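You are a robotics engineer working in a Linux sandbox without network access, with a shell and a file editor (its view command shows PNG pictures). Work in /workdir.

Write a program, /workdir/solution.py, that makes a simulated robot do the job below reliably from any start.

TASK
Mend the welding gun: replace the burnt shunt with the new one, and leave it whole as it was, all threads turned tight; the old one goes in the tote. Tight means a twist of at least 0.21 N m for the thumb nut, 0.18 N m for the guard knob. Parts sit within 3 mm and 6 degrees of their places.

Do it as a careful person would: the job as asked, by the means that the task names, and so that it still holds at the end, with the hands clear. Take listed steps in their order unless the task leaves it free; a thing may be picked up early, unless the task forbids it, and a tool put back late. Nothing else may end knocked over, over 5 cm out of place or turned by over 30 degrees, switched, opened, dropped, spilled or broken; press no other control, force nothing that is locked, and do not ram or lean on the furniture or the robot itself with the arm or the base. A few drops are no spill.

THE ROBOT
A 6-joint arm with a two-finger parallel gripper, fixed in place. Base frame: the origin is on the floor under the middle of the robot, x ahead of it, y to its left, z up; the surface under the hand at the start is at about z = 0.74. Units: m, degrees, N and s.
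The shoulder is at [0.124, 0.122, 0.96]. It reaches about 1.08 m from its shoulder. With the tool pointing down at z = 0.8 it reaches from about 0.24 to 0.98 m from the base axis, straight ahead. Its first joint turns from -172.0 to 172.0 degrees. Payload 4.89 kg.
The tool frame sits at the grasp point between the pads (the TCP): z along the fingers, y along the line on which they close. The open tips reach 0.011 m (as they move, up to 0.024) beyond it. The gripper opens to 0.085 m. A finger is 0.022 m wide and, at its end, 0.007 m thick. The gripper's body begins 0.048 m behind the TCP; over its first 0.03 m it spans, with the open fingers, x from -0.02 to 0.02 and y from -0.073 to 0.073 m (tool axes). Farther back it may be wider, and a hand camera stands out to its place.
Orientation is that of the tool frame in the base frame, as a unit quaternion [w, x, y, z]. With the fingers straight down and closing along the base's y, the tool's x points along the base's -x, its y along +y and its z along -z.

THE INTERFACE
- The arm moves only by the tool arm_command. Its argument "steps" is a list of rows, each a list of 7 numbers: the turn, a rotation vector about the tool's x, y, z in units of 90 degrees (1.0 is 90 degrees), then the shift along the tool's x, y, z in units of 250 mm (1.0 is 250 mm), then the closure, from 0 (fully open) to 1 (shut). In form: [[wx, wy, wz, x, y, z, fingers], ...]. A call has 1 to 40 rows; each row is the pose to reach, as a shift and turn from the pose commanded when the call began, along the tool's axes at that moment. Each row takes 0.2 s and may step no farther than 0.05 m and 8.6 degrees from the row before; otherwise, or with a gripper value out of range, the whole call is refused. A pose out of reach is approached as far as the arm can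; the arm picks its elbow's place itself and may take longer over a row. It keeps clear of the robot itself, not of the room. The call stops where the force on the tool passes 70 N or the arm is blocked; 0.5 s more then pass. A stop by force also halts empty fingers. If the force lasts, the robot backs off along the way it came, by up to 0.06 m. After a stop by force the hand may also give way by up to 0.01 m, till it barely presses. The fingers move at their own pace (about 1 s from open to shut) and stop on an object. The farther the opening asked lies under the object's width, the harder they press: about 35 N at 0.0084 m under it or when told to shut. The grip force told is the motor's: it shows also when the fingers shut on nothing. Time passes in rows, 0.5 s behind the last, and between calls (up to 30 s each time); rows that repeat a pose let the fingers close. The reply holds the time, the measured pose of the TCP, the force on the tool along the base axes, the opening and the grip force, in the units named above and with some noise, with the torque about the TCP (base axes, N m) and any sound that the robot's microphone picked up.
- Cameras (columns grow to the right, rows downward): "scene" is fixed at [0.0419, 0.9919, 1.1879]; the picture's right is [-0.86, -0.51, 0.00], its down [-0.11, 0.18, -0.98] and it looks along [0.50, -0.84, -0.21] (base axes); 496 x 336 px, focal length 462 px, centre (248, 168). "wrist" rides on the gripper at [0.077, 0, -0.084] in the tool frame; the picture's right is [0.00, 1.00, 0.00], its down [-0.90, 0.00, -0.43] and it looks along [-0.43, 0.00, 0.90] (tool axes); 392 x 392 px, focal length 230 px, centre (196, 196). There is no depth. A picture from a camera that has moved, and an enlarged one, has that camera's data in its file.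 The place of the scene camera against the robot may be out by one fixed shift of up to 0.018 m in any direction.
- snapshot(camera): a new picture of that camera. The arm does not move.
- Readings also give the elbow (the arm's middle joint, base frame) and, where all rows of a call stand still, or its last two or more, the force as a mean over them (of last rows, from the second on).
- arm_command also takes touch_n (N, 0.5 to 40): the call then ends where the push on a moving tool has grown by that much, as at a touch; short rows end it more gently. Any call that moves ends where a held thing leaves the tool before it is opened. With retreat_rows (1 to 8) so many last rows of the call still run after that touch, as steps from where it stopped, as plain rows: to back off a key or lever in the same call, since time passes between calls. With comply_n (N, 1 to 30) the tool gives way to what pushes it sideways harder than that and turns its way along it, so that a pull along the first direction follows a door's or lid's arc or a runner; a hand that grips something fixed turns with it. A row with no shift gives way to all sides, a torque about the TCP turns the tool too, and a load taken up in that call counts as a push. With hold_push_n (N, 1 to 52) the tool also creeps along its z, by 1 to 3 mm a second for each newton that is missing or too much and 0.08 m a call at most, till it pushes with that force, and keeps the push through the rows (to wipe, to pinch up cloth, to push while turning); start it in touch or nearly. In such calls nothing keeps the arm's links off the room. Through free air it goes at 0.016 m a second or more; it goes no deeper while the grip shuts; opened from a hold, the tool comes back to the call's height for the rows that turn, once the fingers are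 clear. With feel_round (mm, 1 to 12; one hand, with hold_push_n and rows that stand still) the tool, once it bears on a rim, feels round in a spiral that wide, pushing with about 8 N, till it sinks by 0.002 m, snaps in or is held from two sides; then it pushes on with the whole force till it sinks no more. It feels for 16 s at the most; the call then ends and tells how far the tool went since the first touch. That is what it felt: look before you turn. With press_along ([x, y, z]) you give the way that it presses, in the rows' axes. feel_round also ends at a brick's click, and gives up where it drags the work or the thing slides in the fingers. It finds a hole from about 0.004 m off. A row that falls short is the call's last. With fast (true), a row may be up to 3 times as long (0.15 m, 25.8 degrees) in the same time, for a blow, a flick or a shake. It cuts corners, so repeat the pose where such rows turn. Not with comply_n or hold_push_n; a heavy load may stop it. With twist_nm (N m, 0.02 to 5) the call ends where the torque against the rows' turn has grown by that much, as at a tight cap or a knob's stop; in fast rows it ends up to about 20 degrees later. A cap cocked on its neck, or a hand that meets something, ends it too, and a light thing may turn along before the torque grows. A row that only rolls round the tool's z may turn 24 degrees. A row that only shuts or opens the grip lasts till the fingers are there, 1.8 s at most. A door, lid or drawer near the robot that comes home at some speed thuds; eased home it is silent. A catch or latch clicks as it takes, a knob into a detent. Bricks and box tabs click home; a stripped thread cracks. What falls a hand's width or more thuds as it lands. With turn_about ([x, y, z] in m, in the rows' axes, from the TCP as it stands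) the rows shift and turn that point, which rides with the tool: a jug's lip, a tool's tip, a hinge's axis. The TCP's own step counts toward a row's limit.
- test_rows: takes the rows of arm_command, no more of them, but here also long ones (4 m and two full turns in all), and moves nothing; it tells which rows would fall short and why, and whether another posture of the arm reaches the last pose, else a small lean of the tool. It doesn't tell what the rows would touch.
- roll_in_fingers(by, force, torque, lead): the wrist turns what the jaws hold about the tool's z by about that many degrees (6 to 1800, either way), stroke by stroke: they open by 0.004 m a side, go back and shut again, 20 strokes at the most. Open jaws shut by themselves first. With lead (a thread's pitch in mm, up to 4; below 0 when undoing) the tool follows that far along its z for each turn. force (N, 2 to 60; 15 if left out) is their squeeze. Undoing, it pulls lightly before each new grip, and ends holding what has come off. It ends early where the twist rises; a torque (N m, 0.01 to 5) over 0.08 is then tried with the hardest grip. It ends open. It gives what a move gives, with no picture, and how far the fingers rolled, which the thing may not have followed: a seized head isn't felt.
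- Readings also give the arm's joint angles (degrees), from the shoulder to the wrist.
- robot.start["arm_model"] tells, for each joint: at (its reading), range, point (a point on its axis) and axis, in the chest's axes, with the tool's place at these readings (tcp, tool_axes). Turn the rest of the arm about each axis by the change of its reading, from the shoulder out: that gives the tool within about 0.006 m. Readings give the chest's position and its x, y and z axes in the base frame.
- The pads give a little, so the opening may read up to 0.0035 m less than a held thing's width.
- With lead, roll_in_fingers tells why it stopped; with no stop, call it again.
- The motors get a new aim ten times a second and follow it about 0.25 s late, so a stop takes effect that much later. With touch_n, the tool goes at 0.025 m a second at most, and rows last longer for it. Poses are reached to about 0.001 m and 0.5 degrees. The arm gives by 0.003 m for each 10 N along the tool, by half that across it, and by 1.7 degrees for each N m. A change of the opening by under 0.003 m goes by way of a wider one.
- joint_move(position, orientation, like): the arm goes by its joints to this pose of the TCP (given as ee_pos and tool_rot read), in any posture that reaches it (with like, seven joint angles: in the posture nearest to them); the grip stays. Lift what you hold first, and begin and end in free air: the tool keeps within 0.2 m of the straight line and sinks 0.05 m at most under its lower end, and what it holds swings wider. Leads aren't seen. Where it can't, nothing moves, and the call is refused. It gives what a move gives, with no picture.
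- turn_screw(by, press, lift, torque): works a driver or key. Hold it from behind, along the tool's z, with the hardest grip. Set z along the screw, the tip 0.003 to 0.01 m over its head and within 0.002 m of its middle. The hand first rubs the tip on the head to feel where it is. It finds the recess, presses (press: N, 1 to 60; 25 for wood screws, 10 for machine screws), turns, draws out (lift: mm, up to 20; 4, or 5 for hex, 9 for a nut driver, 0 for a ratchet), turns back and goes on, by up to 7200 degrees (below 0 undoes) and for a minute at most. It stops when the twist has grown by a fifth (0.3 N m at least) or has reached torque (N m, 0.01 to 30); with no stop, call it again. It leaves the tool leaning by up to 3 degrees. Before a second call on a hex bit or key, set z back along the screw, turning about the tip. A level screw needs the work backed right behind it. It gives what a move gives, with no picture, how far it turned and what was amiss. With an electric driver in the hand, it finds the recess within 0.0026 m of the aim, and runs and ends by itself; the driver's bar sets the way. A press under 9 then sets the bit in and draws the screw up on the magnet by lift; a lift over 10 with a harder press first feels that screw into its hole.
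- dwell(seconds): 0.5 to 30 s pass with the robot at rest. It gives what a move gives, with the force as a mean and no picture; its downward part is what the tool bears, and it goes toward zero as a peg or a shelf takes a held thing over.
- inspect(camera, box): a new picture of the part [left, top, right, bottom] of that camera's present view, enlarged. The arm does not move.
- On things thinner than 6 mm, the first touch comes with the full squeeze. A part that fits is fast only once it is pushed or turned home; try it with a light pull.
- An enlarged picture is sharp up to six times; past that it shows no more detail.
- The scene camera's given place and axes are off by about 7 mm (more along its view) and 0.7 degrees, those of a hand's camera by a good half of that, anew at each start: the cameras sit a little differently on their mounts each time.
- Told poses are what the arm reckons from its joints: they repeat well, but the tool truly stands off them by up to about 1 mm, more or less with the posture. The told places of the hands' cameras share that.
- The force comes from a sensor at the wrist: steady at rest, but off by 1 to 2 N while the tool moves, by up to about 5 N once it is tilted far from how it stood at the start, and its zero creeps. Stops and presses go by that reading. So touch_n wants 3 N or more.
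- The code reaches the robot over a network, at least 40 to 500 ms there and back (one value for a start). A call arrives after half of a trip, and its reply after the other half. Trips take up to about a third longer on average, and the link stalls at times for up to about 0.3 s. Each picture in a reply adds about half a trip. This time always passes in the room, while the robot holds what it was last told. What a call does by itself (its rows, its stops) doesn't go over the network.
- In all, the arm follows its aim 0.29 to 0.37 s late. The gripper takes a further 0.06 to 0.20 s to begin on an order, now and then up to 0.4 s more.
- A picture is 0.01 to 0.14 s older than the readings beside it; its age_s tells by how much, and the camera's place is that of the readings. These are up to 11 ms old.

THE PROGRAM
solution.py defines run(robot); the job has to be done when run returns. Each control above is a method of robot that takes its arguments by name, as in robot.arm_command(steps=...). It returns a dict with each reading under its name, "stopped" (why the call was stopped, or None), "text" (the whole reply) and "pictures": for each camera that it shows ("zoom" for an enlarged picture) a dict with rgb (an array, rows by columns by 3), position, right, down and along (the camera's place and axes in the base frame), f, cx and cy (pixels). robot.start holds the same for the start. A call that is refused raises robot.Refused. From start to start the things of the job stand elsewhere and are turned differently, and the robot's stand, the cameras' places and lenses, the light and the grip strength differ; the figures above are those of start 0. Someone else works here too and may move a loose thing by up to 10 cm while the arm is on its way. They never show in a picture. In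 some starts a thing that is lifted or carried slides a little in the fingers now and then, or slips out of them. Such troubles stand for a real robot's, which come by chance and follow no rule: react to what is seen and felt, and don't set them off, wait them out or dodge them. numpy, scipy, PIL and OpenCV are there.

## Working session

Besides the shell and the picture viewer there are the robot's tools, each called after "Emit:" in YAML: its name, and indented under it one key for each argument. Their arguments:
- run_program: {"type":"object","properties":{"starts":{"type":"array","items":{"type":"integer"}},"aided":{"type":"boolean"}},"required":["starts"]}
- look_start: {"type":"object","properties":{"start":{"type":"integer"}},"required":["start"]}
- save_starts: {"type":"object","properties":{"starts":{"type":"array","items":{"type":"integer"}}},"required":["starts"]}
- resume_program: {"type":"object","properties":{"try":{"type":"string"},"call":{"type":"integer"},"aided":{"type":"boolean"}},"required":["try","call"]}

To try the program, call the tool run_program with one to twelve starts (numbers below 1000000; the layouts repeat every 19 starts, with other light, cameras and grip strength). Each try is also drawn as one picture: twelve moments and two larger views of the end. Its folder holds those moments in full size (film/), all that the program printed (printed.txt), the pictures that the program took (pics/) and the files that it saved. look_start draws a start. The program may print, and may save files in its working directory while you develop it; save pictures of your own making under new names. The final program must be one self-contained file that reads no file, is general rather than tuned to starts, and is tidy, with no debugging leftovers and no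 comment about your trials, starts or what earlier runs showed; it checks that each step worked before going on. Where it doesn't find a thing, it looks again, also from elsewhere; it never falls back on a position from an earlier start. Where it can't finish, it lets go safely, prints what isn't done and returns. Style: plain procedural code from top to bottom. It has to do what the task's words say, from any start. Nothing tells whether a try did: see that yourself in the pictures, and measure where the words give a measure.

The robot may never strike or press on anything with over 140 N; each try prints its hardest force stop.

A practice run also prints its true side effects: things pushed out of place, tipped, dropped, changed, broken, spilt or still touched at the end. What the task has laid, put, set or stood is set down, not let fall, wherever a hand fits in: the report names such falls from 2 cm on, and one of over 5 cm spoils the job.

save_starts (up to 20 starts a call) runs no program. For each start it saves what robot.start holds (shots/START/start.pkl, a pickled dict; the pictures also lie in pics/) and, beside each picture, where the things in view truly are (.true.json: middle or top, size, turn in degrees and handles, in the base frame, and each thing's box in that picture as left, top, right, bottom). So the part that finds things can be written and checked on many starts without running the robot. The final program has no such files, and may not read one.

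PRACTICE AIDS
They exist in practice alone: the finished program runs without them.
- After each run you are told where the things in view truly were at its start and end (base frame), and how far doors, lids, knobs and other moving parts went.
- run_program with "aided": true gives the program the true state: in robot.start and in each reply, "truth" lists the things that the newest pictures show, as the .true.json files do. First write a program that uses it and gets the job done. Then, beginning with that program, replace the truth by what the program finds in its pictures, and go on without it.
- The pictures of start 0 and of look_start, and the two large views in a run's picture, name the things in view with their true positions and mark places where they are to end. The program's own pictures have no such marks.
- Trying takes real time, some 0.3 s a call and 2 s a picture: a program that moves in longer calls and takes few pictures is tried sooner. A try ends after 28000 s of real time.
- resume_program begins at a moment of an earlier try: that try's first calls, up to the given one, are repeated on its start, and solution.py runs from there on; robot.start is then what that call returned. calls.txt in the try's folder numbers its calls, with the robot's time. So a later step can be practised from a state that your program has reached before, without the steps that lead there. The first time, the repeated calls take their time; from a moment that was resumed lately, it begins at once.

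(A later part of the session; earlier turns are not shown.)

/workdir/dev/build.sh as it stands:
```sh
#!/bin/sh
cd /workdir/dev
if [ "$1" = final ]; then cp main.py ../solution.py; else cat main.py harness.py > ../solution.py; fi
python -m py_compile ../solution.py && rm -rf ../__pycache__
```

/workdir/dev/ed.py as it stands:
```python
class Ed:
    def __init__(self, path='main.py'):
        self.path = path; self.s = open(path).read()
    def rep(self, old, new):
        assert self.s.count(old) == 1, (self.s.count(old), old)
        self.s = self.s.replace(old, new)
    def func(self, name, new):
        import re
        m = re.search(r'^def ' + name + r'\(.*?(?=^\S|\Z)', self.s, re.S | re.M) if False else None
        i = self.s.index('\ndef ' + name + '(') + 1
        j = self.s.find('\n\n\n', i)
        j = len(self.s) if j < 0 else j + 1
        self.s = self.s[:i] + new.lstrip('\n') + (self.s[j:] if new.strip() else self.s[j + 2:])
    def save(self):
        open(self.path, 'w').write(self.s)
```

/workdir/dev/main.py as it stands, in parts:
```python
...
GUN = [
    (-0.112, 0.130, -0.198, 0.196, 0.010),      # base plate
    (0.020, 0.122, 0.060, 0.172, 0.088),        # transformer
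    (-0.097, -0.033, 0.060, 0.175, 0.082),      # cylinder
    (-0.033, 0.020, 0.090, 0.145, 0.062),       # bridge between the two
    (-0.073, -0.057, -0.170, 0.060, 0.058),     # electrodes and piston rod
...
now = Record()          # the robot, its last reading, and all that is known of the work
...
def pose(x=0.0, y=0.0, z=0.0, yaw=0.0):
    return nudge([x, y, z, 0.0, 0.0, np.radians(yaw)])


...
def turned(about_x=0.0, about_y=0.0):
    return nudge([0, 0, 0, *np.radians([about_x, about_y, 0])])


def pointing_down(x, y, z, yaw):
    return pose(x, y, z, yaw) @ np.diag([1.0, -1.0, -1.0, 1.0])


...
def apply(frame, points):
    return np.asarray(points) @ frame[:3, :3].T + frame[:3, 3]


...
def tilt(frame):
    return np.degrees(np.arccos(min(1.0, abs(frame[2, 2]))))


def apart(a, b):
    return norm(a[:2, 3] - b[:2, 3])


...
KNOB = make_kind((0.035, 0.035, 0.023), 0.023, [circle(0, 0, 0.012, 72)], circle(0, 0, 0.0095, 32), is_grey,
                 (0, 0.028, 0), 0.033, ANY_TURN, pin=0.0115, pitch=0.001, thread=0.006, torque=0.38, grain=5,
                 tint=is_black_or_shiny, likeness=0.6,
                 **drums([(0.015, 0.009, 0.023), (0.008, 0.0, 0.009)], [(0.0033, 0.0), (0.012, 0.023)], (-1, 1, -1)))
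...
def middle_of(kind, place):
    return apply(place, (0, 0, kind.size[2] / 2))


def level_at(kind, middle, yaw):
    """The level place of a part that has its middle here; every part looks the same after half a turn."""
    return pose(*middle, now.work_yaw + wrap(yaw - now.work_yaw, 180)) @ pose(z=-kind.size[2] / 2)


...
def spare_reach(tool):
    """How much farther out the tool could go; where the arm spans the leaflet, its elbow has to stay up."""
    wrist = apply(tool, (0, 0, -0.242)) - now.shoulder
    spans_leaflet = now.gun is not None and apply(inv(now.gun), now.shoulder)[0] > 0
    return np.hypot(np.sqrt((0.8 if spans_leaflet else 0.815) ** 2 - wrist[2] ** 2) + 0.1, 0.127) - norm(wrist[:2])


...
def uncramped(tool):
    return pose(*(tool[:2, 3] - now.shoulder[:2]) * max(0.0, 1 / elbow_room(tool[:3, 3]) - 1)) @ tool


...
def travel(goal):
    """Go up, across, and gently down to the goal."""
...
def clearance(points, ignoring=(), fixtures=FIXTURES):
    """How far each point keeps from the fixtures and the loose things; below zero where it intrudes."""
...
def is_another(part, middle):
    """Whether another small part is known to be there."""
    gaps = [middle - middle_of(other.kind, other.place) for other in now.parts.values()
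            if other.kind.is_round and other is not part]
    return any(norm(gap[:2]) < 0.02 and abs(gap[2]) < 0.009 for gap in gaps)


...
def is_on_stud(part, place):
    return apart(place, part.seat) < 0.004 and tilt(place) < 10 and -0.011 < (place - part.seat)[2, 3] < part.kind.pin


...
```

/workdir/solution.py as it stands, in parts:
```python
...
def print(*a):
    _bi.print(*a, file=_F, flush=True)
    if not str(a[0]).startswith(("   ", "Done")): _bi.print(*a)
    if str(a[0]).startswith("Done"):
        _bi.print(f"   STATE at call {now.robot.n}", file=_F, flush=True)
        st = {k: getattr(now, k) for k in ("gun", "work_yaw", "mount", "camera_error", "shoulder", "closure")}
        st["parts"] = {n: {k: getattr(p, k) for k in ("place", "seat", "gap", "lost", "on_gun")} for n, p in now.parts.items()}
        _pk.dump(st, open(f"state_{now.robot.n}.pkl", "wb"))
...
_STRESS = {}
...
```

```bash
cd /workdir/dev; cat examstats.py; cat stress.py; python examstats.py 2>&1 | grep -i knob | head -150
```

```text
import glob,re,collections,numpy as np
from off import *
setup(); now.gun=np.eye(4); now.parts={}
R=collections.defaultdict(list)
for f in sorted(glob.glob('/workdir/runs/038*/log.txt')+glob.glob('/workdir/runs/04*/log.txt')):
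    seq=[];count=-1;true=[];pts=[]
    for l in open(f):
        m=re.match(r'\s+POINTS (.*?) (\[.*\]) TRUE (.*)',l)
        if m: count+=1; pts=eval(m[2]); true+=eval(m[3]); continue
        m=re.match(r'\s+EXAM (.*?) @(\d+) (\S+) (\(.*\)) from (.*)',l)
        if m:
            p=eval(m[5]); seq.append((m[1],count,pts.index(p) if p in pts else 9,float(m[3]),eval(m[4]),m[2])); continue
        m=re.match(r'\s+LOCATE (.*?) (None|\(.*?\)) TRUE (.*) t',l)
        if m:
            true+=eval(m[3])
            for n,c,r,mer,(p,a),i in seq:
                t=[t for t in true if norm(np.subtract(p,t[0]))<0.012]
                cl=min(p[2],float(clearance(np.array([p]),(),GUN+SEATED_SHUNT+[(-.088,.088,-.028,.028,.121)]*(n=='knob'))[0])) if 0 else min(p[2],min(max(x0-p[0],p[0]-x1,y0-p[1],p[1]-y1,p[2]-top) for x0,x1,y0,y1,top in GUN+SEATED_SHUNT+[(-.088,.088,-.028,.028,.121)]*(n=='knob')))
                R[n.split()[-1]].append((bool(t),c,r,mer,round(cl,3),f.split('/')[-2][1:].replace('_start','s')+'@'+i,a[0],t[0][2] if t else None))
            seq=[];count=-1;true=[]
for k,v in R.items():
    T=sorted([x for x in v if x[0] and x[3]>0],key=lambda x:x[3]); F=sorted([x for x in v if not x[0]],key=lambda x:-x[3])
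    print(k,len(T),len(F)); print(' true low'); [print('   ',x[1:]) for x in T[:22 if k=='knob' else 7]]
    print(' false high'); [print('   ',x[1:]) for x in F[:16 if k=='knob' else 5]]
    print(' false high, first sighting'); [print('   ',x[1:]) for x in [x for x in F if x[1]==0][:10 if k=='knob' else 4]]
_STRESS.update(washer=(0.3,0.2), guard=(0.15,0.5), shunt=(0.2,0.5), nut=(0.45,0.25), knob=(0.3,0.35))
PATIENCE = 1100
class _Over(Exception): pass
_note, _run3 = note, run
def note(reading):
    if reading["time_s"] > 3400: raise _Over()
    return _note(reading)
def run(robot):
    try: _run3(robot)
    except _Over: print("Out of the test's time")
knob 42 166
```

```bash
cd /workdir/dev; python examstats.py 2>&1 | head -120
```

```text
washer 75 2
 true low
    (0, 0, 1.0, 0.006, '40s91@87', 88.0, 90)
    (0, 0, 1.02, 0.006, '40s91@98', 88.0, 90)
    (0, 0, 1.03, 0.008, '40s58@141', 90.0, 90)
    (0, 0, 1.08, -0.006, '40s74@145', 0.0, 0)
    (0, 0, 1.08, 0.001, '40s91@36', 0.0, 1)
    (0, 9, 1.08, 0.005, '40s91@51', 0.0, 1)
    (0, 0, 1.09, 0.003, '40s70@196', 25.0, 25)
 false high
    (0, 0, 0.78, 0.018, '40s70@161', 63.0, None)
    (0, 0, 0.78, -0.007, '40s91@48', 83.0, None)
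 false high, first sighting
    (0, 0, 0.78, 0.018, '40s70@161', 63.0, None)
    (0, 0, 0.78, -0.007, '40s91@48', 83.0, None)
nut 96 80
 true low
    (0, 0, 0.49, 0.003, '41s103@54', 0.0, 180)
    (0, 0, 0.5, 0.003, '41s103@148', 0.0, 180)
    (0, 0, 0.58, 0.006, '40s65@43', 90.0, 90)
    (0, 0, 0.59, 0.006, '40s65@125', 90.0, 90)
    (0, 0, 0.77, 0.009, '40s91@161', 180.0, 180)
    (0, 0, 0.77, 0.009, '40s91@172', 179.0, 180)
    (0, 9, 0.86, 0.011, '41s114@168', 42.0, 42)
 false high
    (0, 9, 0.52, 0.001, '41s103@72', 61.0, None)
    (0, 9, 0.52, 0.001, '41s103@163', 68.0, None)
    (0, 9, 0.52, 0.002, '41s103@166', 61.0, None)
    (0, 2, 0.51, 0.008, '41s103@154', 104.0, None)
    (0, 9, 0.5, 0.003, '41s103@69', 62.0, None)
 false high, first sighting
    (0, 9, 0.52, 0.001, '41s103@72', 61.0, None)
    (0, 9, 0.52, 0.001, '41s103@163', 68.0, None)
    (0, 9, 0.52, 0.002, '41s103@166', 61.0, None)
    (0, 2, 0.51, 0.008, '41s103@154', 104.0, None)
knob 42 166
 true low
    (0, 0, 0.44, 0.013, '41s100@56', 91.0, 90)
    (0, 0, 0.44, 0.013, '41s100@99', 91.0, 90)
    (0, 0, 0.46, 0.015, '41s100@16', 93.0, 90)
    (0, 0, 0.51, 0.017, '38s42@16', 92.0, 90)
    (0, 9, 0.51, 0.01, '41s110@147', 25.0, 180)
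    (0, 0, 0.52, 0.016, '38s42@110', 84.0, 90)
    (0, 0, 0.52, 0.01, '41s110@33', 28.0, 180)
    (0, 9, 0.53, 0.012, '41s110@87', 176.0, 180)
    (1, 0, 0.53, 0.012, '41s110@151', 175.0, 180)
    (0, 9, 0.54, 0.012, '41s110@119', 76.0, 90)
    (0, 9, 0.55, 0.01, '38s44@52', 38.0, 0)
    (0, 0, 0.58, 0.016, '41s110@16', 78.0, 90)
    (0, 0, 0.59, 0.01, '38s53@105', 61.0, 47)
    (1, 0, 0.6, 0.011, '38s44@55', 0.0, 0)
    (0, 9, 0.6, 0.013, '38s44@111', 22.0, 0)
    (0, 0, 0.61, 0.01, '38s44@49', 41.0, 0)
    (0, 0, 0.61, 0.01, '38s53@16', 61.0, 47)
    (0, 9, 0.61, 0.01, '41s110@75', 26.0, 180)
    (0, 9, 0.62, 0.012, '38s43@60', 0.0, 0)
    (0, 0, 0.62, 0.01, '38s53@64', 61.0, 47)
    (0, 0, 0.71, 0.016, '38s39@27', 90.0, 90)
    (0, 9, 0.72, 0.016, '38s44@38', 85.0, 90)
 false high
    (3, 0, 0.62, 0.006, '41s100@45', 60.0, None)
    (3, 0, 0.61, 0.006, '41s100@88', 60.0, None)
    (3, 0, 0.6, 0.007, '41s100@283', 59.0, None)
    (3, 0, 0.59, 0.007, '41s100@177', 59.0, None)
    (2, 2, 0.54, 0.005, '41s100@127', 67.0, None)
    (1, 0, 0.52, -0.003, '41s100@25', 99.0, None)
    (1, 0, 0.52, -0.004, '41s100@65', 99.0, None)
    (2, 2, 0.52, 0.005, '41s110@161', 94.0, None)
    (1, 0, 0.51, -0.004, '41s100@111', 99.0, None)
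    (0, 1, 0.51, 0.007, '41s110@37', 100.0, None)
    (0, 0, 0.5, 0.01, '38s38@16', 81.0, None)
    (1, 0, 0.5, -0.004, '41s100@200', 99.0, None)
    (1, 0, 0.49, -0.005, '41s100@154', 98.0, None)
    (1, 0, 0.49, -0.004, '41s100@260', 99.0, None)
    (0, 9, 0.48, 0.008, '41s110@22', 95.0, None)
    (3, 1, 0.47, -0.003, '41s100@226', 103.0, None)
 false high, first sighting
    (0, 1, 0.51, 0.007, '41s110@37', 100.0, None)
    (0, 0, 0.5, 0.01, '38s38@16', 81.0, None)
    (0, 9, 0.48, 0.008, '41s110@22', 95.0, None)
    (0, 0, 0.46, 0.001, '41s100@142', 74.0, None)
    (0, 9, 0.45, 0.007, '38s38@19', 116.0, None)
    (0, 2, 0.44, 0.008, '41s100@148', 84.0, None)
    (0, 0, 0.44, 0.004, '41s100@188', 79.0, None)
    (0, 9, 0.44, 0.022, '41s100@197', 31.0, None)
    (0, 9, 0.42, 0.021, '41s100@62', 38.0, None)
    (0, 9, 0.42, 0.022, '41s100@108', 16.0, None)
```

```bash
cd /workdir/dev; cp main.py main_v8.py; python - <<'EOF'
from ed import Ed
e = Ed()
e.func('leaning', '''
def leaning(tool, depth=0.0):
    """Far out, an upright hand leans about the point at this depth below it, just enough to have reach to spare."""
    if spare_reach(tool) > 0.015 or tilt(tool) > 10:
        return tool
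    return max((tool @ pose(z=depth) @ turned(about_y=angle) @ pose(z=-depth) for angle in range(-30, 31, 3)),
               key=lambda option: min(spare_reach(option), 0.015) - 0.0005 * tilt(option))
''')
e.rep("travel(leaning(uncramped(pointing_down(*apply(now.gun, (x, y, height)), now.work_yaw))))",
      "travel(leaning(uncramped(pointing_down(*apply(now.gun, (x, y, height)), now.work_yaw)), height))")
e.rep('''    if is_another(part, middle_of(kind, lying)):
        return 0.0, lying
    level = level_at(kind, middle_of(kind, lying), now.work_yaw)
''', '''    middle = middle_of(kind, lying)
    if is_another(part, middle):
        return 0.0, lying
    if kind is KNOB and apart(lying, part.seat) > 0.01 and clearance([middle], now.parts, GUN)[0] < 0.009:
        merit *= 0.7                                                    # more likely a black bit of the gun itself
    level = level_at(kind, middle, now.work_yaw)
''')
e.rep("enough = kind.likeness - 0.02 * count", "enough = kind.likeness - 0.025 * count")
e.rep('''        part.on_gun = lying[2, 2] > 0 and is_on_stud(part, lying)
''', '''        part.on_gun = lying[2, 2] > 0 and is_on_stud(part, lying)
        if part.on_gun and not part.kind.pitch and tilt(lying) < 5 and abs(lying - part.seat)[2, 3] < 0.008:
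            lying = part.seat
''')
e.save()
EOF
python lint.py; diff main_v8.py main.py; grep -n "leaning\|stand_over" harness.py
```

```text
unused top ['run']
long [] 1599
372,373c372,373
< def leaning(tool):
<     """Far out, an upright hand leans about its closing line, by as little as leaves some reach to spare."""
---
> def leaning(tool, depth=0.0):
>     """Far out, an upright hand leans about the point at this depth below it, just enough to have reach to spare."""
376c376
<     return max((tool @ turned(about_y=angle) for angle in range(-30, 31, 3)),
---
>     return max((tool @ pose(z=depth) @ turned(about_y=angle) @ pose(z=-depth) for angle in range(-30, 31, 3)),
480c480
<     travel(leaning(uncramped(pointing_down(*apply(now.gun, (x, y, height)), now.work_yaw))))
---
>     travel(leaning(uncramped(pointing_down(*apply(now.gun, (x, y, height)), now.work_yaw)), height))
987c987,988
<     if is_another(part, middle_of(kind, lying)):
---
>     middle = middle_of(kind, lying)
>     if is_another(part, middle):
989c990,992
<     level = level_at(kind, middle_of(kind, lying), now.work_yaw)
---
>     if kind is KNOB and apart(lying, part.seat) > 0.01 and clearance([middle], now.parts, GUN)[0] < 0.009:
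>         merit *= 0.7                                                    # more likely a black bit of the gun itself
>     level = level_at(kind, middle, now.work_yaw)
1020c1023
<         enough = kind.likeness - 0.02 * count
---
>         enough = kind.likeness - 0.025 * count
1282a1286,1287
>         if part.on_gun and not part.kind.pitch and tilt(lying) < 5 and abs(lying - part.seat)[2, 3] < 0.008:
>             lying = part.seat
```

```bash
cd /workdir/dev; cat harness.py; nproc; ls -la ../runs | tail -25
```

```text
# ================= development harness (never part of the final file) =================
import pickle as _pk
_LOG = []
import builtins as _bi
_F = open("log.txt", "w")
def print(*a):
    _bi.print(*a, file=_F, flush=True)
    if not str(a[0]).startswith(("   ", "Done")): _bi.print(*a)
    if str(a[0]).startswith("Done"):
        _bi.print(f"   STATE at call {now.robot.n}", file=_F, flush=True)
        st = {k: getattr(now, k) for k in ("gun", "work_yaw", "mount", "camera_error", "shoulder", "closure")}
        st["parts"] = {n: {k: getattr(p, k) for k in ("place", "seat", "gap", "lost", "on_gun")} for n, p in now.parts.items()}
        _pk.dump(st, open(f"state_{now.robot.n}.pkl", "wb"))
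class _Proxy:
    def __init__(self, robot):
        self._r = robot; self.start = robot.start; self.Refused = robot.Refused; self.truth = robot.start.get("truth"); self.n = 0
    def __getattr__(self, name):
        f = getattr(self._r, name)
        def call(**kw):
            r = f(**kw); self.n += 1
            if r.get("truth"): self.truth = r["truth"]
            if "ee_pos" in r:
                o = {k: v for k, v in kw.items() if k != "steps"}
                extra = [l for l in r["text"].split("\n") if not l.startswith(("time_s", "ee_pos", "tool_rot", "force", "mean force", "wrist_t", "opening", "grip_f", "joint", "elbow", "chest"))]
                q = r["tool_rot"]; R = Rotation.from_quat([*q[1:], q[0]]).as_matrix()
                print(f"   #{self.n} t{r['time_s']:.0f} {name[:4]}{len(kw.get('steps', []))} {o or ''} p{r['ee_pos']} h{heading(R):.1f} tl{tilt(R):.1f} j7 {r['joint angles'][6]} F{r.get('mean force', r['force'])} Tz{r['wrist_torque'][2]} o{r['opening']}", " | ".join(extra).replace("the force on the tool changed by as much as was asked","TOUCH").replace("; the commanded pose now lies on the row's line, as far along as the tool got","")[:300])
            return r
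        return call
def _truth(kind, place):
    key = {id(KNOB): "knob", id(NUT): "nut", id(WASHER): "washer", id(GUARD): "shunt guard", id(NEW_SHUNT): "new shunt", id(BURNT_SHUNT): "burnt", id(TOTE): "tote"}[id(kind)]
    out = []
    for t in now.robot.truth or []:
        if key in t["name"]:
            c = np.array(t.get("centre", t.get("top")), float); c[2] = t["foot_top_z"][0] if "foot_top_z" in t else c[2] - 0.004
            out.append((norm(c - place[:3, 3]), np.round((place[:3, 3] - c) * 1e3, 1).tolist(), round(float(wrap(heading(place) - t["yaw"] - (0 if kind is TOTE else 90), 180)), 1), t.get("tilt")))
    return min(out, key=lambda o: o[0])[1:] if out else None
_refine, _candidates, _hand_view, _run, _calibrate, _measure_hold, _find = refine, candidates, hand_view, run, calibrate, measure_hold, find
def hand_view(picture, tool, opening):
    view = _hand_view(picture, tool, opening); view.index = len(_LOG)
    _LOG.append(dict(n=now.robot.n, pic=picture, tool=tool, opening=opening, error=now.camera_error, truth=now.robot.truth, fits=[], asks=[]))
    if len(_LOG) > 1:
        with open("log_part.pkl", "ab") as f: _pk.dump(_LOG[-2], f)
        _LOG[-2] = dict(fits=[], asks=[])
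    return view
def candidates(view, kind, near, radius, swing):
    c = _candidates(view, kind, near, radius, swing); now.scores.update({id(p): s for s, p in c}); now.keep += c; return c
def refine(view, kind, place, free):
    r = _refine(view, kind, place, free); now.tried.append((now.scores[id(place)], *r)); return r
def find(view, part, near, radius, swing=90, lifts=(0.0,)):
    now.scores, now.tried, now.keep = {}, [], []
    place = _find(view, part, near, radius, swing, lifts)
    name = [k for k, v in globals().items() if v is part.kind and k.isupper()][0]
    _LOG[view.index]["asks"].append((name, near, radius, swing, lifts, place, view.camera, view.seen > 0.5))
    show = [t for t in now.tried if t[1] is place] or now.tried[:1]
    rest = max([min(1, t[0] / max(t[3], .01)) + t[2] for t in now.tried if show and apart(t[1], show[0][1]) > 0.002] + [0])
    for s, p, sup, vis in show:
        _LOG[view.index]["fits"].append((name, p))
        print(f"   @{view.index} {part.name} {'OK' if place is not None else 'NONE'} r{radius:.3f} free={len(lifts) > 1} score{s:.2f} sup{sup:.2f} vis{vis:.2f} merit{min(1, s / max(vis, .01)) + sup:.2f} next{rest:.2f} at{np.round(p[:3, 3], 4).tolist()} h{heading(p):.1f} tl{tilt(p):.1f} err{_truth(part.kind, p)}")
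    if not show: print(f"   @{view.index} {part.name} NONE no candidates")
    return place
def calibrate():
    v = _calibrate(); e = now.camera_error
    print("   CAL", np.round(e[:3, 3] * 1e3, 1), np.round(Rotation.from_matrix(e[:3, :3]).as_rotvec(degrees=True), 2), "gun", np.round(now.gun[:3, 3], 4), round(heading(now.gun), 2), _truth(GUARD, now.parts["guard"].seat))
    return v
def measure_hold(part):
    _measure_hold(part); d = now.hold @ inv(part.kind.hold)
    print("   HOLD", part.name, np.round((now.hold - part.kind.hold)[:3, 3] * 1e3, 1), np.round(Rotation.from_matrix(d[:3, :3]).as_rotvec(degrees=True), 1))
_locate, _askew, _examine, _likely, _fitsil, _set_down = locate, askew_grasps, examine, likely_points, fit_silhouettes, set_down
_DROPS = []; _EXAMS = []
def _true_all(part):
    key = {"knob": "knob", "guard": "shunt guard", "burnt shunt": "burnt", "new shunt": "new shunt"}.get(part.name, part.name.split()[-1])
    return [(np.round(apply(inv(now.gun), t["centre"]), 3).tolist(), round(float(wrap(t["yaw"] + 90 - heading(now.gun)))), t.get("tilt")) for t in now.robot.truth or [] if key in t["name"] and "centre" in t]
def _show(kind, p):
    return None if p is None else (np.round(apply(inv(now.gun) @ p, (0, 0, kind.size[2] / 2)), 3).tolist(), np.round(Rotation.from_matrix((inv(now.gun) @ p)[:3, :3]).as_euler("xyz", degrees=True)).tolist())
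def likely_points(part, views, maps):
    g = _likely(part, views, maps)
    _DROPS.append(dict(name=part.name, before=[v.index for v in part.memory.views], after=[v.index for v in views], ends=part.memory.ends, place=part.memory.place, gun=now.gun, truth=now.robot.truth, guesses=[pose(*p) for p in g]))
    _pk.dump(_DROPS, open("drops.pkl", "wb"))
    print("   POINTS", part.name, [np.round(apply(inv(now.gun), p), 3).tolist() for p in g], "TRUE", _true_all(part))
    return g
def fit_silhouettes(kind, views, maps, point, rolls):
    m, p = _fitsil(kind, views, maps, point, rolls); print("   SILH", round(m, 2), _show(kind, p)); return m, p
def examine(part, point):
    i0 = len(_LOG); m, p = _examine(part, point)
    _EXAMS.append(dict(name=part.name, views=list(range(i0, i0 + 3)), point=point, gun=now.gun, truth=now.robot.truth, merit=m, pose=p))
    _pk.dump(_EXAMS, open("exams.pkl", "wb"))
    print("   EXAM", part.name, f"@{i0}", round(m, 2), _show(part.kind, p), "from", np.round(apply(inv(now.gun), point), 3).tolist())
    return m, p
def locate(part):
    p = None
    try: p = _locate(part)
    finally: print("   LOCATE", part.name, _show(part.kind, p), "TRUE", _true_all(part), "t", now.reading["time_s"])
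    return p
_lift_out = lift_out
def lift_out(part, height):
    a = now.tool; n = now.robot.n; r = _lift_out(part, height)
    print("   LIFT", r, "calls", now.robot.n - n, "shift", np.round((now.tool - a)[:2, 3], 3).tolist()); return r
def askew_grasps(part, lying):
    o = list(_askew(part, lying)); m, tool, above, w = max(o, key=lambda o: o[0]); r = inv(now.gun) @ tool
    a, hold = most_upright(part.kind, inv(tool) @ lying, w - 0.018)
    print("   FETCH", part.name, "merit", round(m, 4), "ease", round(ease(part, lying, tool, w), 4), "tcp", np.round(r[:3, 3], 3).tolist(), "h", round(heading(r)), "up", np.round(r[2, :3], 2).tolist(), "w", w, "awk", round(a), "stance up", np.round(hold[:3, 2], 2).tolist())
    return o
import os as _os, random as _random
_RNG = _random.Random(_os.urandom(4))
_STRESS = {}
_INJ = Record(left=None, count=0)
_take_hold, _command = take_hold, command
def take_hold(part, hold):
    _take_hold(part, hold)
    p, longest = _STRESS.get(part.name.split()[-1], (0, 0))
    _INJ.left = _RNG.uniform(0.03, longest) if _INJ.count < 6 and not part.lost and _RNG.random() < p else None
def command(rows, **options):
    if now.held is not None and _INJ.left is not None and "hold_push_n" not in options:
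        steps = norm(np.diff(np.vstack([[0, 0, 0], np.array(rows)[:, 3:]]), axis=0), axis=1).cumsum()
        if steps[-1] > _INJ.left:
            k = int(np.argmax(steps > _INJ.left)); part = now.held
            wide = float(1 - open_width(part.kind) / FULL_OPENING)
            out = [[*(np.divide(row[:3], 90)), *(np.divide(row[3:], 0.25)), now.closure if i < k else wide] for i, row in enumerate((rows + rows[-1:] * 2)[:min(40, k + 2)])]
            note(now.robot.arm_command(steps=np.array(out).tolist(), **options))
            print("DROP", part.name, "at", np.round(apply(inv(now.gun) @ now.tool @ now.hold, (0, 0, 0)), 3))
            now.held, _INJ.left = None, None; _INJ.count += 1
            part.place, part.lost = pose(*now.tool[:2, 3], now.gun[2, 3], heading(now.tool @ now.hold)), True
            set_opening(open_width(part.kind))
            _command([[0, 0, 0, 0, 0, -0.003]] * 3)
            raise Setback(f"the {part.name} was let go on purpose")
        _INJ.left -= steps[-1]
    return _command(rows, **options)
def run(robot):
    try:
        _run(_Proxy(robot))
    finally:
        with open("log_part.pkl", "ab") as f: _pk.dump(_LOG[-1], f)
2
drwxr-xr-x   4 agent agent 4096 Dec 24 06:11 039_start51
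drwxr-xr-x   4 agent agent 4096 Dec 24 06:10 039_start52
drwxr-xr-x   4 agent agent 4096 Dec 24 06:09 039_start54
drwxr-xr-x   4 agent agent 4096 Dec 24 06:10 039_start55
drwxr-xr-x   4 agent agent 4096 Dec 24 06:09 039_start72
drwxr-xr-x   4 agent agent 4096 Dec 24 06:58 040_start56
drwxr-xr-x   4 agent agent 4096 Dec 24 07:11 040_start57
drwxr-xr-x   4 agent agent 4096 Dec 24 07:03 040_start58
drwxr-xr-x   4 agent agent 4096 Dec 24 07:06 040_start63
drwxr-xr-x   4 agent agent 4096 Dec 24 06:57 040_start65
drwxr-xr-x   4 agent agent 4096 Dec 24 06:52 040_start67
drwxr-xr-x   4 agent agent 4096 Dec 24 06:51 040_start68
drwxr-xr-x   4 agent agent 4096 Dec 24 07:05 040_start70
drwxr-xr-x   4 agent agent 4096 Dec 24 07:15 040_start74
drwxr-xr-x   4 agent agent 4096 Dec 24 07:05 040_start91
drwxr-xr-x   4 agent agent 4096 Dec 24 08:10 041_start100
drwxr-xr-x   4 agent agent 4096 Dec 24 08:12 041_start101
drwxr-xr-x   4 agent agent 4096 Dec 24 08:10 041_start103
drwxr-xr-x   4 agent agent 4096 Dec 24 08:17 041_start105
drwxr-xr-x   4 agent agent 4096 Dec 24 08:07 041_start106
drwxr-xr-x   4 agent agent 4096 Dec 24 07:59 041_start110
drwxr-xr-x   4 agent agent 4096 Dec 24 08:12 041_start111
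drwxr-xr-x   4 agent agent 4096 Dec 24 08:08 041_start113
drwxr-xr-x   4 agent agent 4096 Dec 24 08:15 041_start114
drwxr-xr-x   4 agent agent 4096 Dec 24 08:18 041_start116
```

```bash
cd /workdir/dev; cat > stress2.py <<'EOF'
_STRESS.update(washer=(0.3,0.04), guard=(0.4,0.04), shunt=(0.7,0.04), knob=(0.7,0.35))
PATIENCE = 1100
class _Over(Exception): pass
_note, _run3 = note, run
def note(reading):
    if reading["time_s"] > 1700: raise _Over()
    return _note(reading)
def fit(part):
    raise _Over()
def run(robot):
    try: _run3(robot)
    except _Over: print("End of the test")
EOF
./build.sh; cat stress2.py >> ../solution.py; python -m py_compile ../solution.py; rm -rf ../__pycache__
```

```text
(no output)
```

Emit:
run_program:
  starts: [110,100,116,72,53,44]
  aided: true

```text
start 110: the program ran to its end; ended at 1206 s after 600 calls; force stops 0; side effects: none; picture: runs/042_start110/film.png
truly, at the start (base frame, m): new shunt middle [0.599, 0.297, 0.761], turned 105.0 degrees; shunt guard middle [0.559, 0.559, 0.844], turned 135.0 degrees; guard knob middle [0.522, 0.595, 0.872], turned 135.0 degrees; tote top [0.296, 0.749, 0.744], turned 137.0 degrees; leaflet middle [0.274, 0.338, 0.873], turned 134.0 degrees
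truly, at the end (base frame, m): new shunt middle [0.599, 0.297, 0.761], turned 105.0 degrees; pressure washer middle [0.764, 0.396, 0.745], turned 95.0 degrees; pressure washer middle [0.571, 0.45, 0.833], turned 120.0 degrees; shunt guard middle [0.806, 0.212, 0.756], turned 134.0 degrees; thumb nut middle [0.396, 0.82, 0.749], turned 118.0 degrees; thumb nut middle [0.614, 0.407, 0.837], turned 118.0 degrees; guard knob middle [0.835, 0.41, 0.751], turned 137.0 degrees; burnt shunt middle [0.296, 0.746, 0.765], turned -133.0 degrees; tote top [0.296, 0.749, 0.744], turned 137.0 degrees; tote middle [0.296, 0.749, 0.757], turned 137.0 degrees; leaflet middle [0.274, 0.338, 0.873], turned 134.0 degrees
DROP front washer at [-0.065  0.     0.15 ]
Trying again: the front washer was let go on purpose.
DROP burnt shunt at [-0.001 -0.001  0.15 ]
Trying again: the burnt shunt was let go on purpose.
DROP burnt shunt at [-0.001 -0.     0.15 ]
Trying again: the burnt shunt was let go on purpose.
DROP burnt shunt at [-0.     0.001  0.151]
Trying again: the burnt shunt was let go on purpose.
DROP burnt shunt at [ 0.002 -0.     0.151]
Trying again: the burnt shunt was let go on purpose.
DROP burnt shunt at [ 0.    -0.     0.151]
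Trying again: the burnt shunt was let go on purpose.
End of the test

start 100: the program ran to its end; ended at 1512 s after 751 calls; force stops 0; side effects: none; picture: runs/042_start100/film.png
truly, at the start (base frame, m): new shunt middle [0.175, 0.524, 0.761], turned -166.0 degrees; pressure washer middle [0.315, 0.527, 0.821], turned -45.0 degrees; shunt guard middle [0.361, 0.573, 0.844], turned -45.0 degrees; guard knob middle [0.397, 0.536, 0.872], turned -45.0 degrees; burnt shunt middle [0.361, 0.573, 0.831], turned -45.0 degrees
truly, at the end (base frame, m): new shunt middle [0.175, 0.524, 0.761], turned -166.0 degrees; pressure washer middle [0.269, 0.454, 0.745], turned -134.0 degrees; pressure washer middle [0.348, 0.683, 0.833], turned -63.0 degrees; shunt guard middle [0.127, 0.792, 0.756], turned -45.0 degrees; thumb nut middle [0.397, 0.27, 0.749], turned -62.0 degrees; thumb nut middle [0.307, 0.726, 0.837], turned -62.0 degrees; guard knob middle [0.325, 0.368, 0.751], turned -9.0 degrees; burnt shunt middle [0.676, 0.413, 0.765], turned 72.0 degrees; tote top [0.675, 0.415, 0.744], turned -18.0 degrees; tote middle [0.675, 0.415, 0.757], turned -18.0 degrees; leaflet middle [0.65, 0.771, 0.873], turned -47.0 degrees
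DROP knob at [-0.17  -0.12   0.044]
Trying again: the knob was let go on purpose.
DROP front washer at [-0.122 -0.014  0.104]
Trying again: the front washer was let go on purpose.
DROP front washer at [-0.108 -0.01   0.103]
Trying again: the front washer was let go on purpose.
DROP burnt shunt at [0.001 0.    0.151]
Trying again: the burnt shunt was let go on purpose.
DROP burnt shunt at [-0.103 -0.346  0.075]
Trying again: the burnt shunt was let go on purpose.
DROP burnt shunt at [-0.103 -0.346  0.075]
Trying again: the burnt shunt was let go on purpose.
End of the test

start 116: the program ran to its end; ended at 1362 s after 671 calls; force stops 0; side effects: none; picture: runs/042_start116/film.png
truly, at the start (base frame, m): new shunt middle [0.273, 0.724, 0.761], turned 18.0 degrees; shunt guard middle [0.467, 0.467, 0.844], turned -45.0 degrees; guard knob middle [0.503, 0.43, 0.872], turned -45.0 degrees; burnt shunt middle [0.467, 0.467, 0.831], turned -45.0 degrees; tote top [0.82, 0.239, 0.744], turned -59.0 degrees
truly, at the end (base frame, m): new shunt middle [0.273, 0.724, 0.761], turned 18.0 degrees; pressure washer middle [0.347, 0.346, 0.745], turned -98.0 degrees; pressure washer middle [0.455, 0.576, 0.833], turned -64.0 degrees; shunt guard middle [0.615, 0.163, 0.756], turned -45.0 degrees; thumb nut middle [0.389, 0.134, 0.749], turned -62.0 degrees; thumb nut middle [0.411, 0.617, 0.837], turned -62.0 degrees; guard knob middle [0.417, 0.247, 0.751], turned -47.0 degrees; burnt shunt middle [0.817, 0.238, 0.765], turned 31.0 degrees; tote top [0.82, 0.239, 0.744], turned -59.0 degrees; tote middle [0.82, 0.239, 0.757], turned -59.0 degrees
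DROP knob at [-0.19  -0.12   0.078]
Trying again: the knob was let go on purpose.
DROP guard at [ 0.001 -0.     0.151]
Trying again: the guard was let go on purpose.
DROP front washer at [-0.135  0.     0.104]
Trying again: the front washer was let go on purpose.
DROP burnt shunt at [-0.    0.    0.15]
Trying again: the burnt shunt was let go on purpose.
Trying again: the burnt shunt slipped out of the fingers.
DROP burnt shunt at [ 0.    -0.001  0.151]
Trying again: the burnt shunt was let go on purpose.
End of the test

start 72: the program ran to its end; ended at 1218 s after 617 calls; force stops 0; side effects: none; picture: runs/042_start72/film.png
truly, at the start (base frame, m): new shunt middle [0.599, 0.297, 0.761], turned 105.0 degrees; shunt guard middle [0.559, 0.559, 0.844], turned 135.0 degrees; guard knob middle [0.522, 0.595, 0.872], turned 135.0 degrees; burnt shunt middle [0.559, 0.559, 0.831], turned 135.0 degrees; tote top [0.296, 0.749, 0.744], turned 137.0 degrees; leaflet middle [0.274, 0.338, 0.873], turned 134.0 degrees
truly, at the end (base frame, m): new shunt middle [0.599, 0.297, 0.761], turned 105.0 degrees; shunt guard middle [0.559, 0.559, 0.844], turned 135.0 degrees; guard knob middle [0.73, 0.547, 0.758], turned 66.0 degrees; burnt shunt middle [0.559, 0.559, 0.831], turned 135.0 degrees; tote top [0.296, 0.749, 0.744], turned 137.0 degrees; tote middle [0.296, 0.749, 0.757], turned 137.0 degrees
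DROP knob at [-0.052  0.152  0.15 ]
Trying again: the knob was let go on purpose.
Trying again: the knob is nowhere to be seen.
Trying again: the knob is nowhere to be seen.
Stopped: the knob is nowhere to be seen. Not done: take off the knob; take off the guard; take off the front nut; take off the rear nut; take off the front washer; take off the rear washer; lay the burnt shunt in the tote; fit the new shunt; fit the rear washer; fit the front washer; fit the rear nut; fit the front nut; fit the guard; fit the knob.

start 53: the program ran to its end; ended at 1653 s after 782 calls; force stops 0; side effects: none; picture: runs/042_start53/film.png
truly, at the start (base frame, m): new shunt middle [0.599, 0.297, 0.761], turned 105.0 degrees; shunt guard middle [0.559, 0.559, 0.844], turned 135.0 degrees; guard knob middle [0.522, 0.595, 0.872], turned 135.0 degrees; tote top [0.296, 0.749, 0.744], turned 137.0 degrees
truly, at the end (base frame, m): new shunt middle [0.599, 0.297, 0.761], turned 105.0 degrees; shunt guard middle [0.559, 0.559, 0.844], turned 135.0 degrees; guard knob middle [1.075, 0.252, 0.756], turned 60.0 degrees; tote top [0.296, 0.749, 0.744], turned 137.0 degrees; leaflet middle [0.295, 0.368, 0.873], turned 127.0 degrees; tote middle [0.296, 0.749, 0.757], turned 137.0 degrees
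DROP knob at [-0.062  0.19   0.151]
Trying again: the knob was let go on purpose.
Trying again: the hand met something on its way.
Stopped: the hand met something on its way. Not done: take off the knob; take off the guard; take off the front nut; take off the rear nut; take off the front washer; take off the rear washer; lay the burnt shunt in the tote; fit the new shunt; fit the rear washer; fit the front washer; fit the rear nut; fit the front nut; fit the guard; fit the knob.

start 44: the program ran to its end; ended at 1651 s after 775 calls; force stops 0; side effects: none; picture: runs/042_start44/film.png
truly, at the start (base frame, m): new shunt middle [0.645, 0.183, 0.761], turned -89.0 degrees; shunt guard middle [0.61, -0.05, 0.844], turned -90.0 degrees; guard knob middle [0.61, -0.102, 0.872], turned -90.0 degrees; burnt shunt middle [0.61, -0.05, 0.831], turned -90.0 degrees; tote top [0.808, -0.295, 0.744], turned -119.0 degrees
truly, at the end (base frame, m): new shunt middle [0.645, 0.183, 0.761], turned -89.0 degrees; pressure washer middle [0.44, -0.05, 0.745], turned -108.0 degrees; pressure washer middle [0.68, 0.036, 0.833], turned -108.0 degrees; shunt guard middle [0.541, -0.37, 0.756], turned -90.0 degrees; thumb nut middle [0.42, 0.07, 0.749], turned -73.0 degrees; thumb nut middle [0.678, 0.096, 0.837], turned -72.0 degrees; guard knob middle [0.42, -0.17, 0.751], turned 72.0 degrees; burnt shunt middle [0.807, -0.292, 0.765], turned -29.0 degrees; tote top [0.808, -0.295, 0.744], turned -119.0 degrees; tote middle [0.808, -0.295, 0.757], turned -119.0 degrees; leaflet middle [0.868, 0.06, 0.873], turned -96.0 degrees
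DROP knob at [-0.154 -0.107  0.15 ]
Trying again: the knob was let go on purpose.
Trying again: the knob does not stand level yet.
DROP knob at [-0.19  -0.12   0.001]
Trying again: the knob was let go on purpose.
DROP guard at [-0.     0.001  0.151]
Trying again: the guard was let go on purpose.
DROP burnt shunt at [ 0.001 -0.     0.152]
Trying again: the burnt shunt was let go on purpose.
DROP burnt shunt at [ 0.001 -0.001  0.102]
Trying again: the burnt shunt was let go on purpose.
DROP burnt shunt at [ 0.001 -0.001  0.152]
Trying again: the burnt shunt was let go on purpose.
End of the test
```

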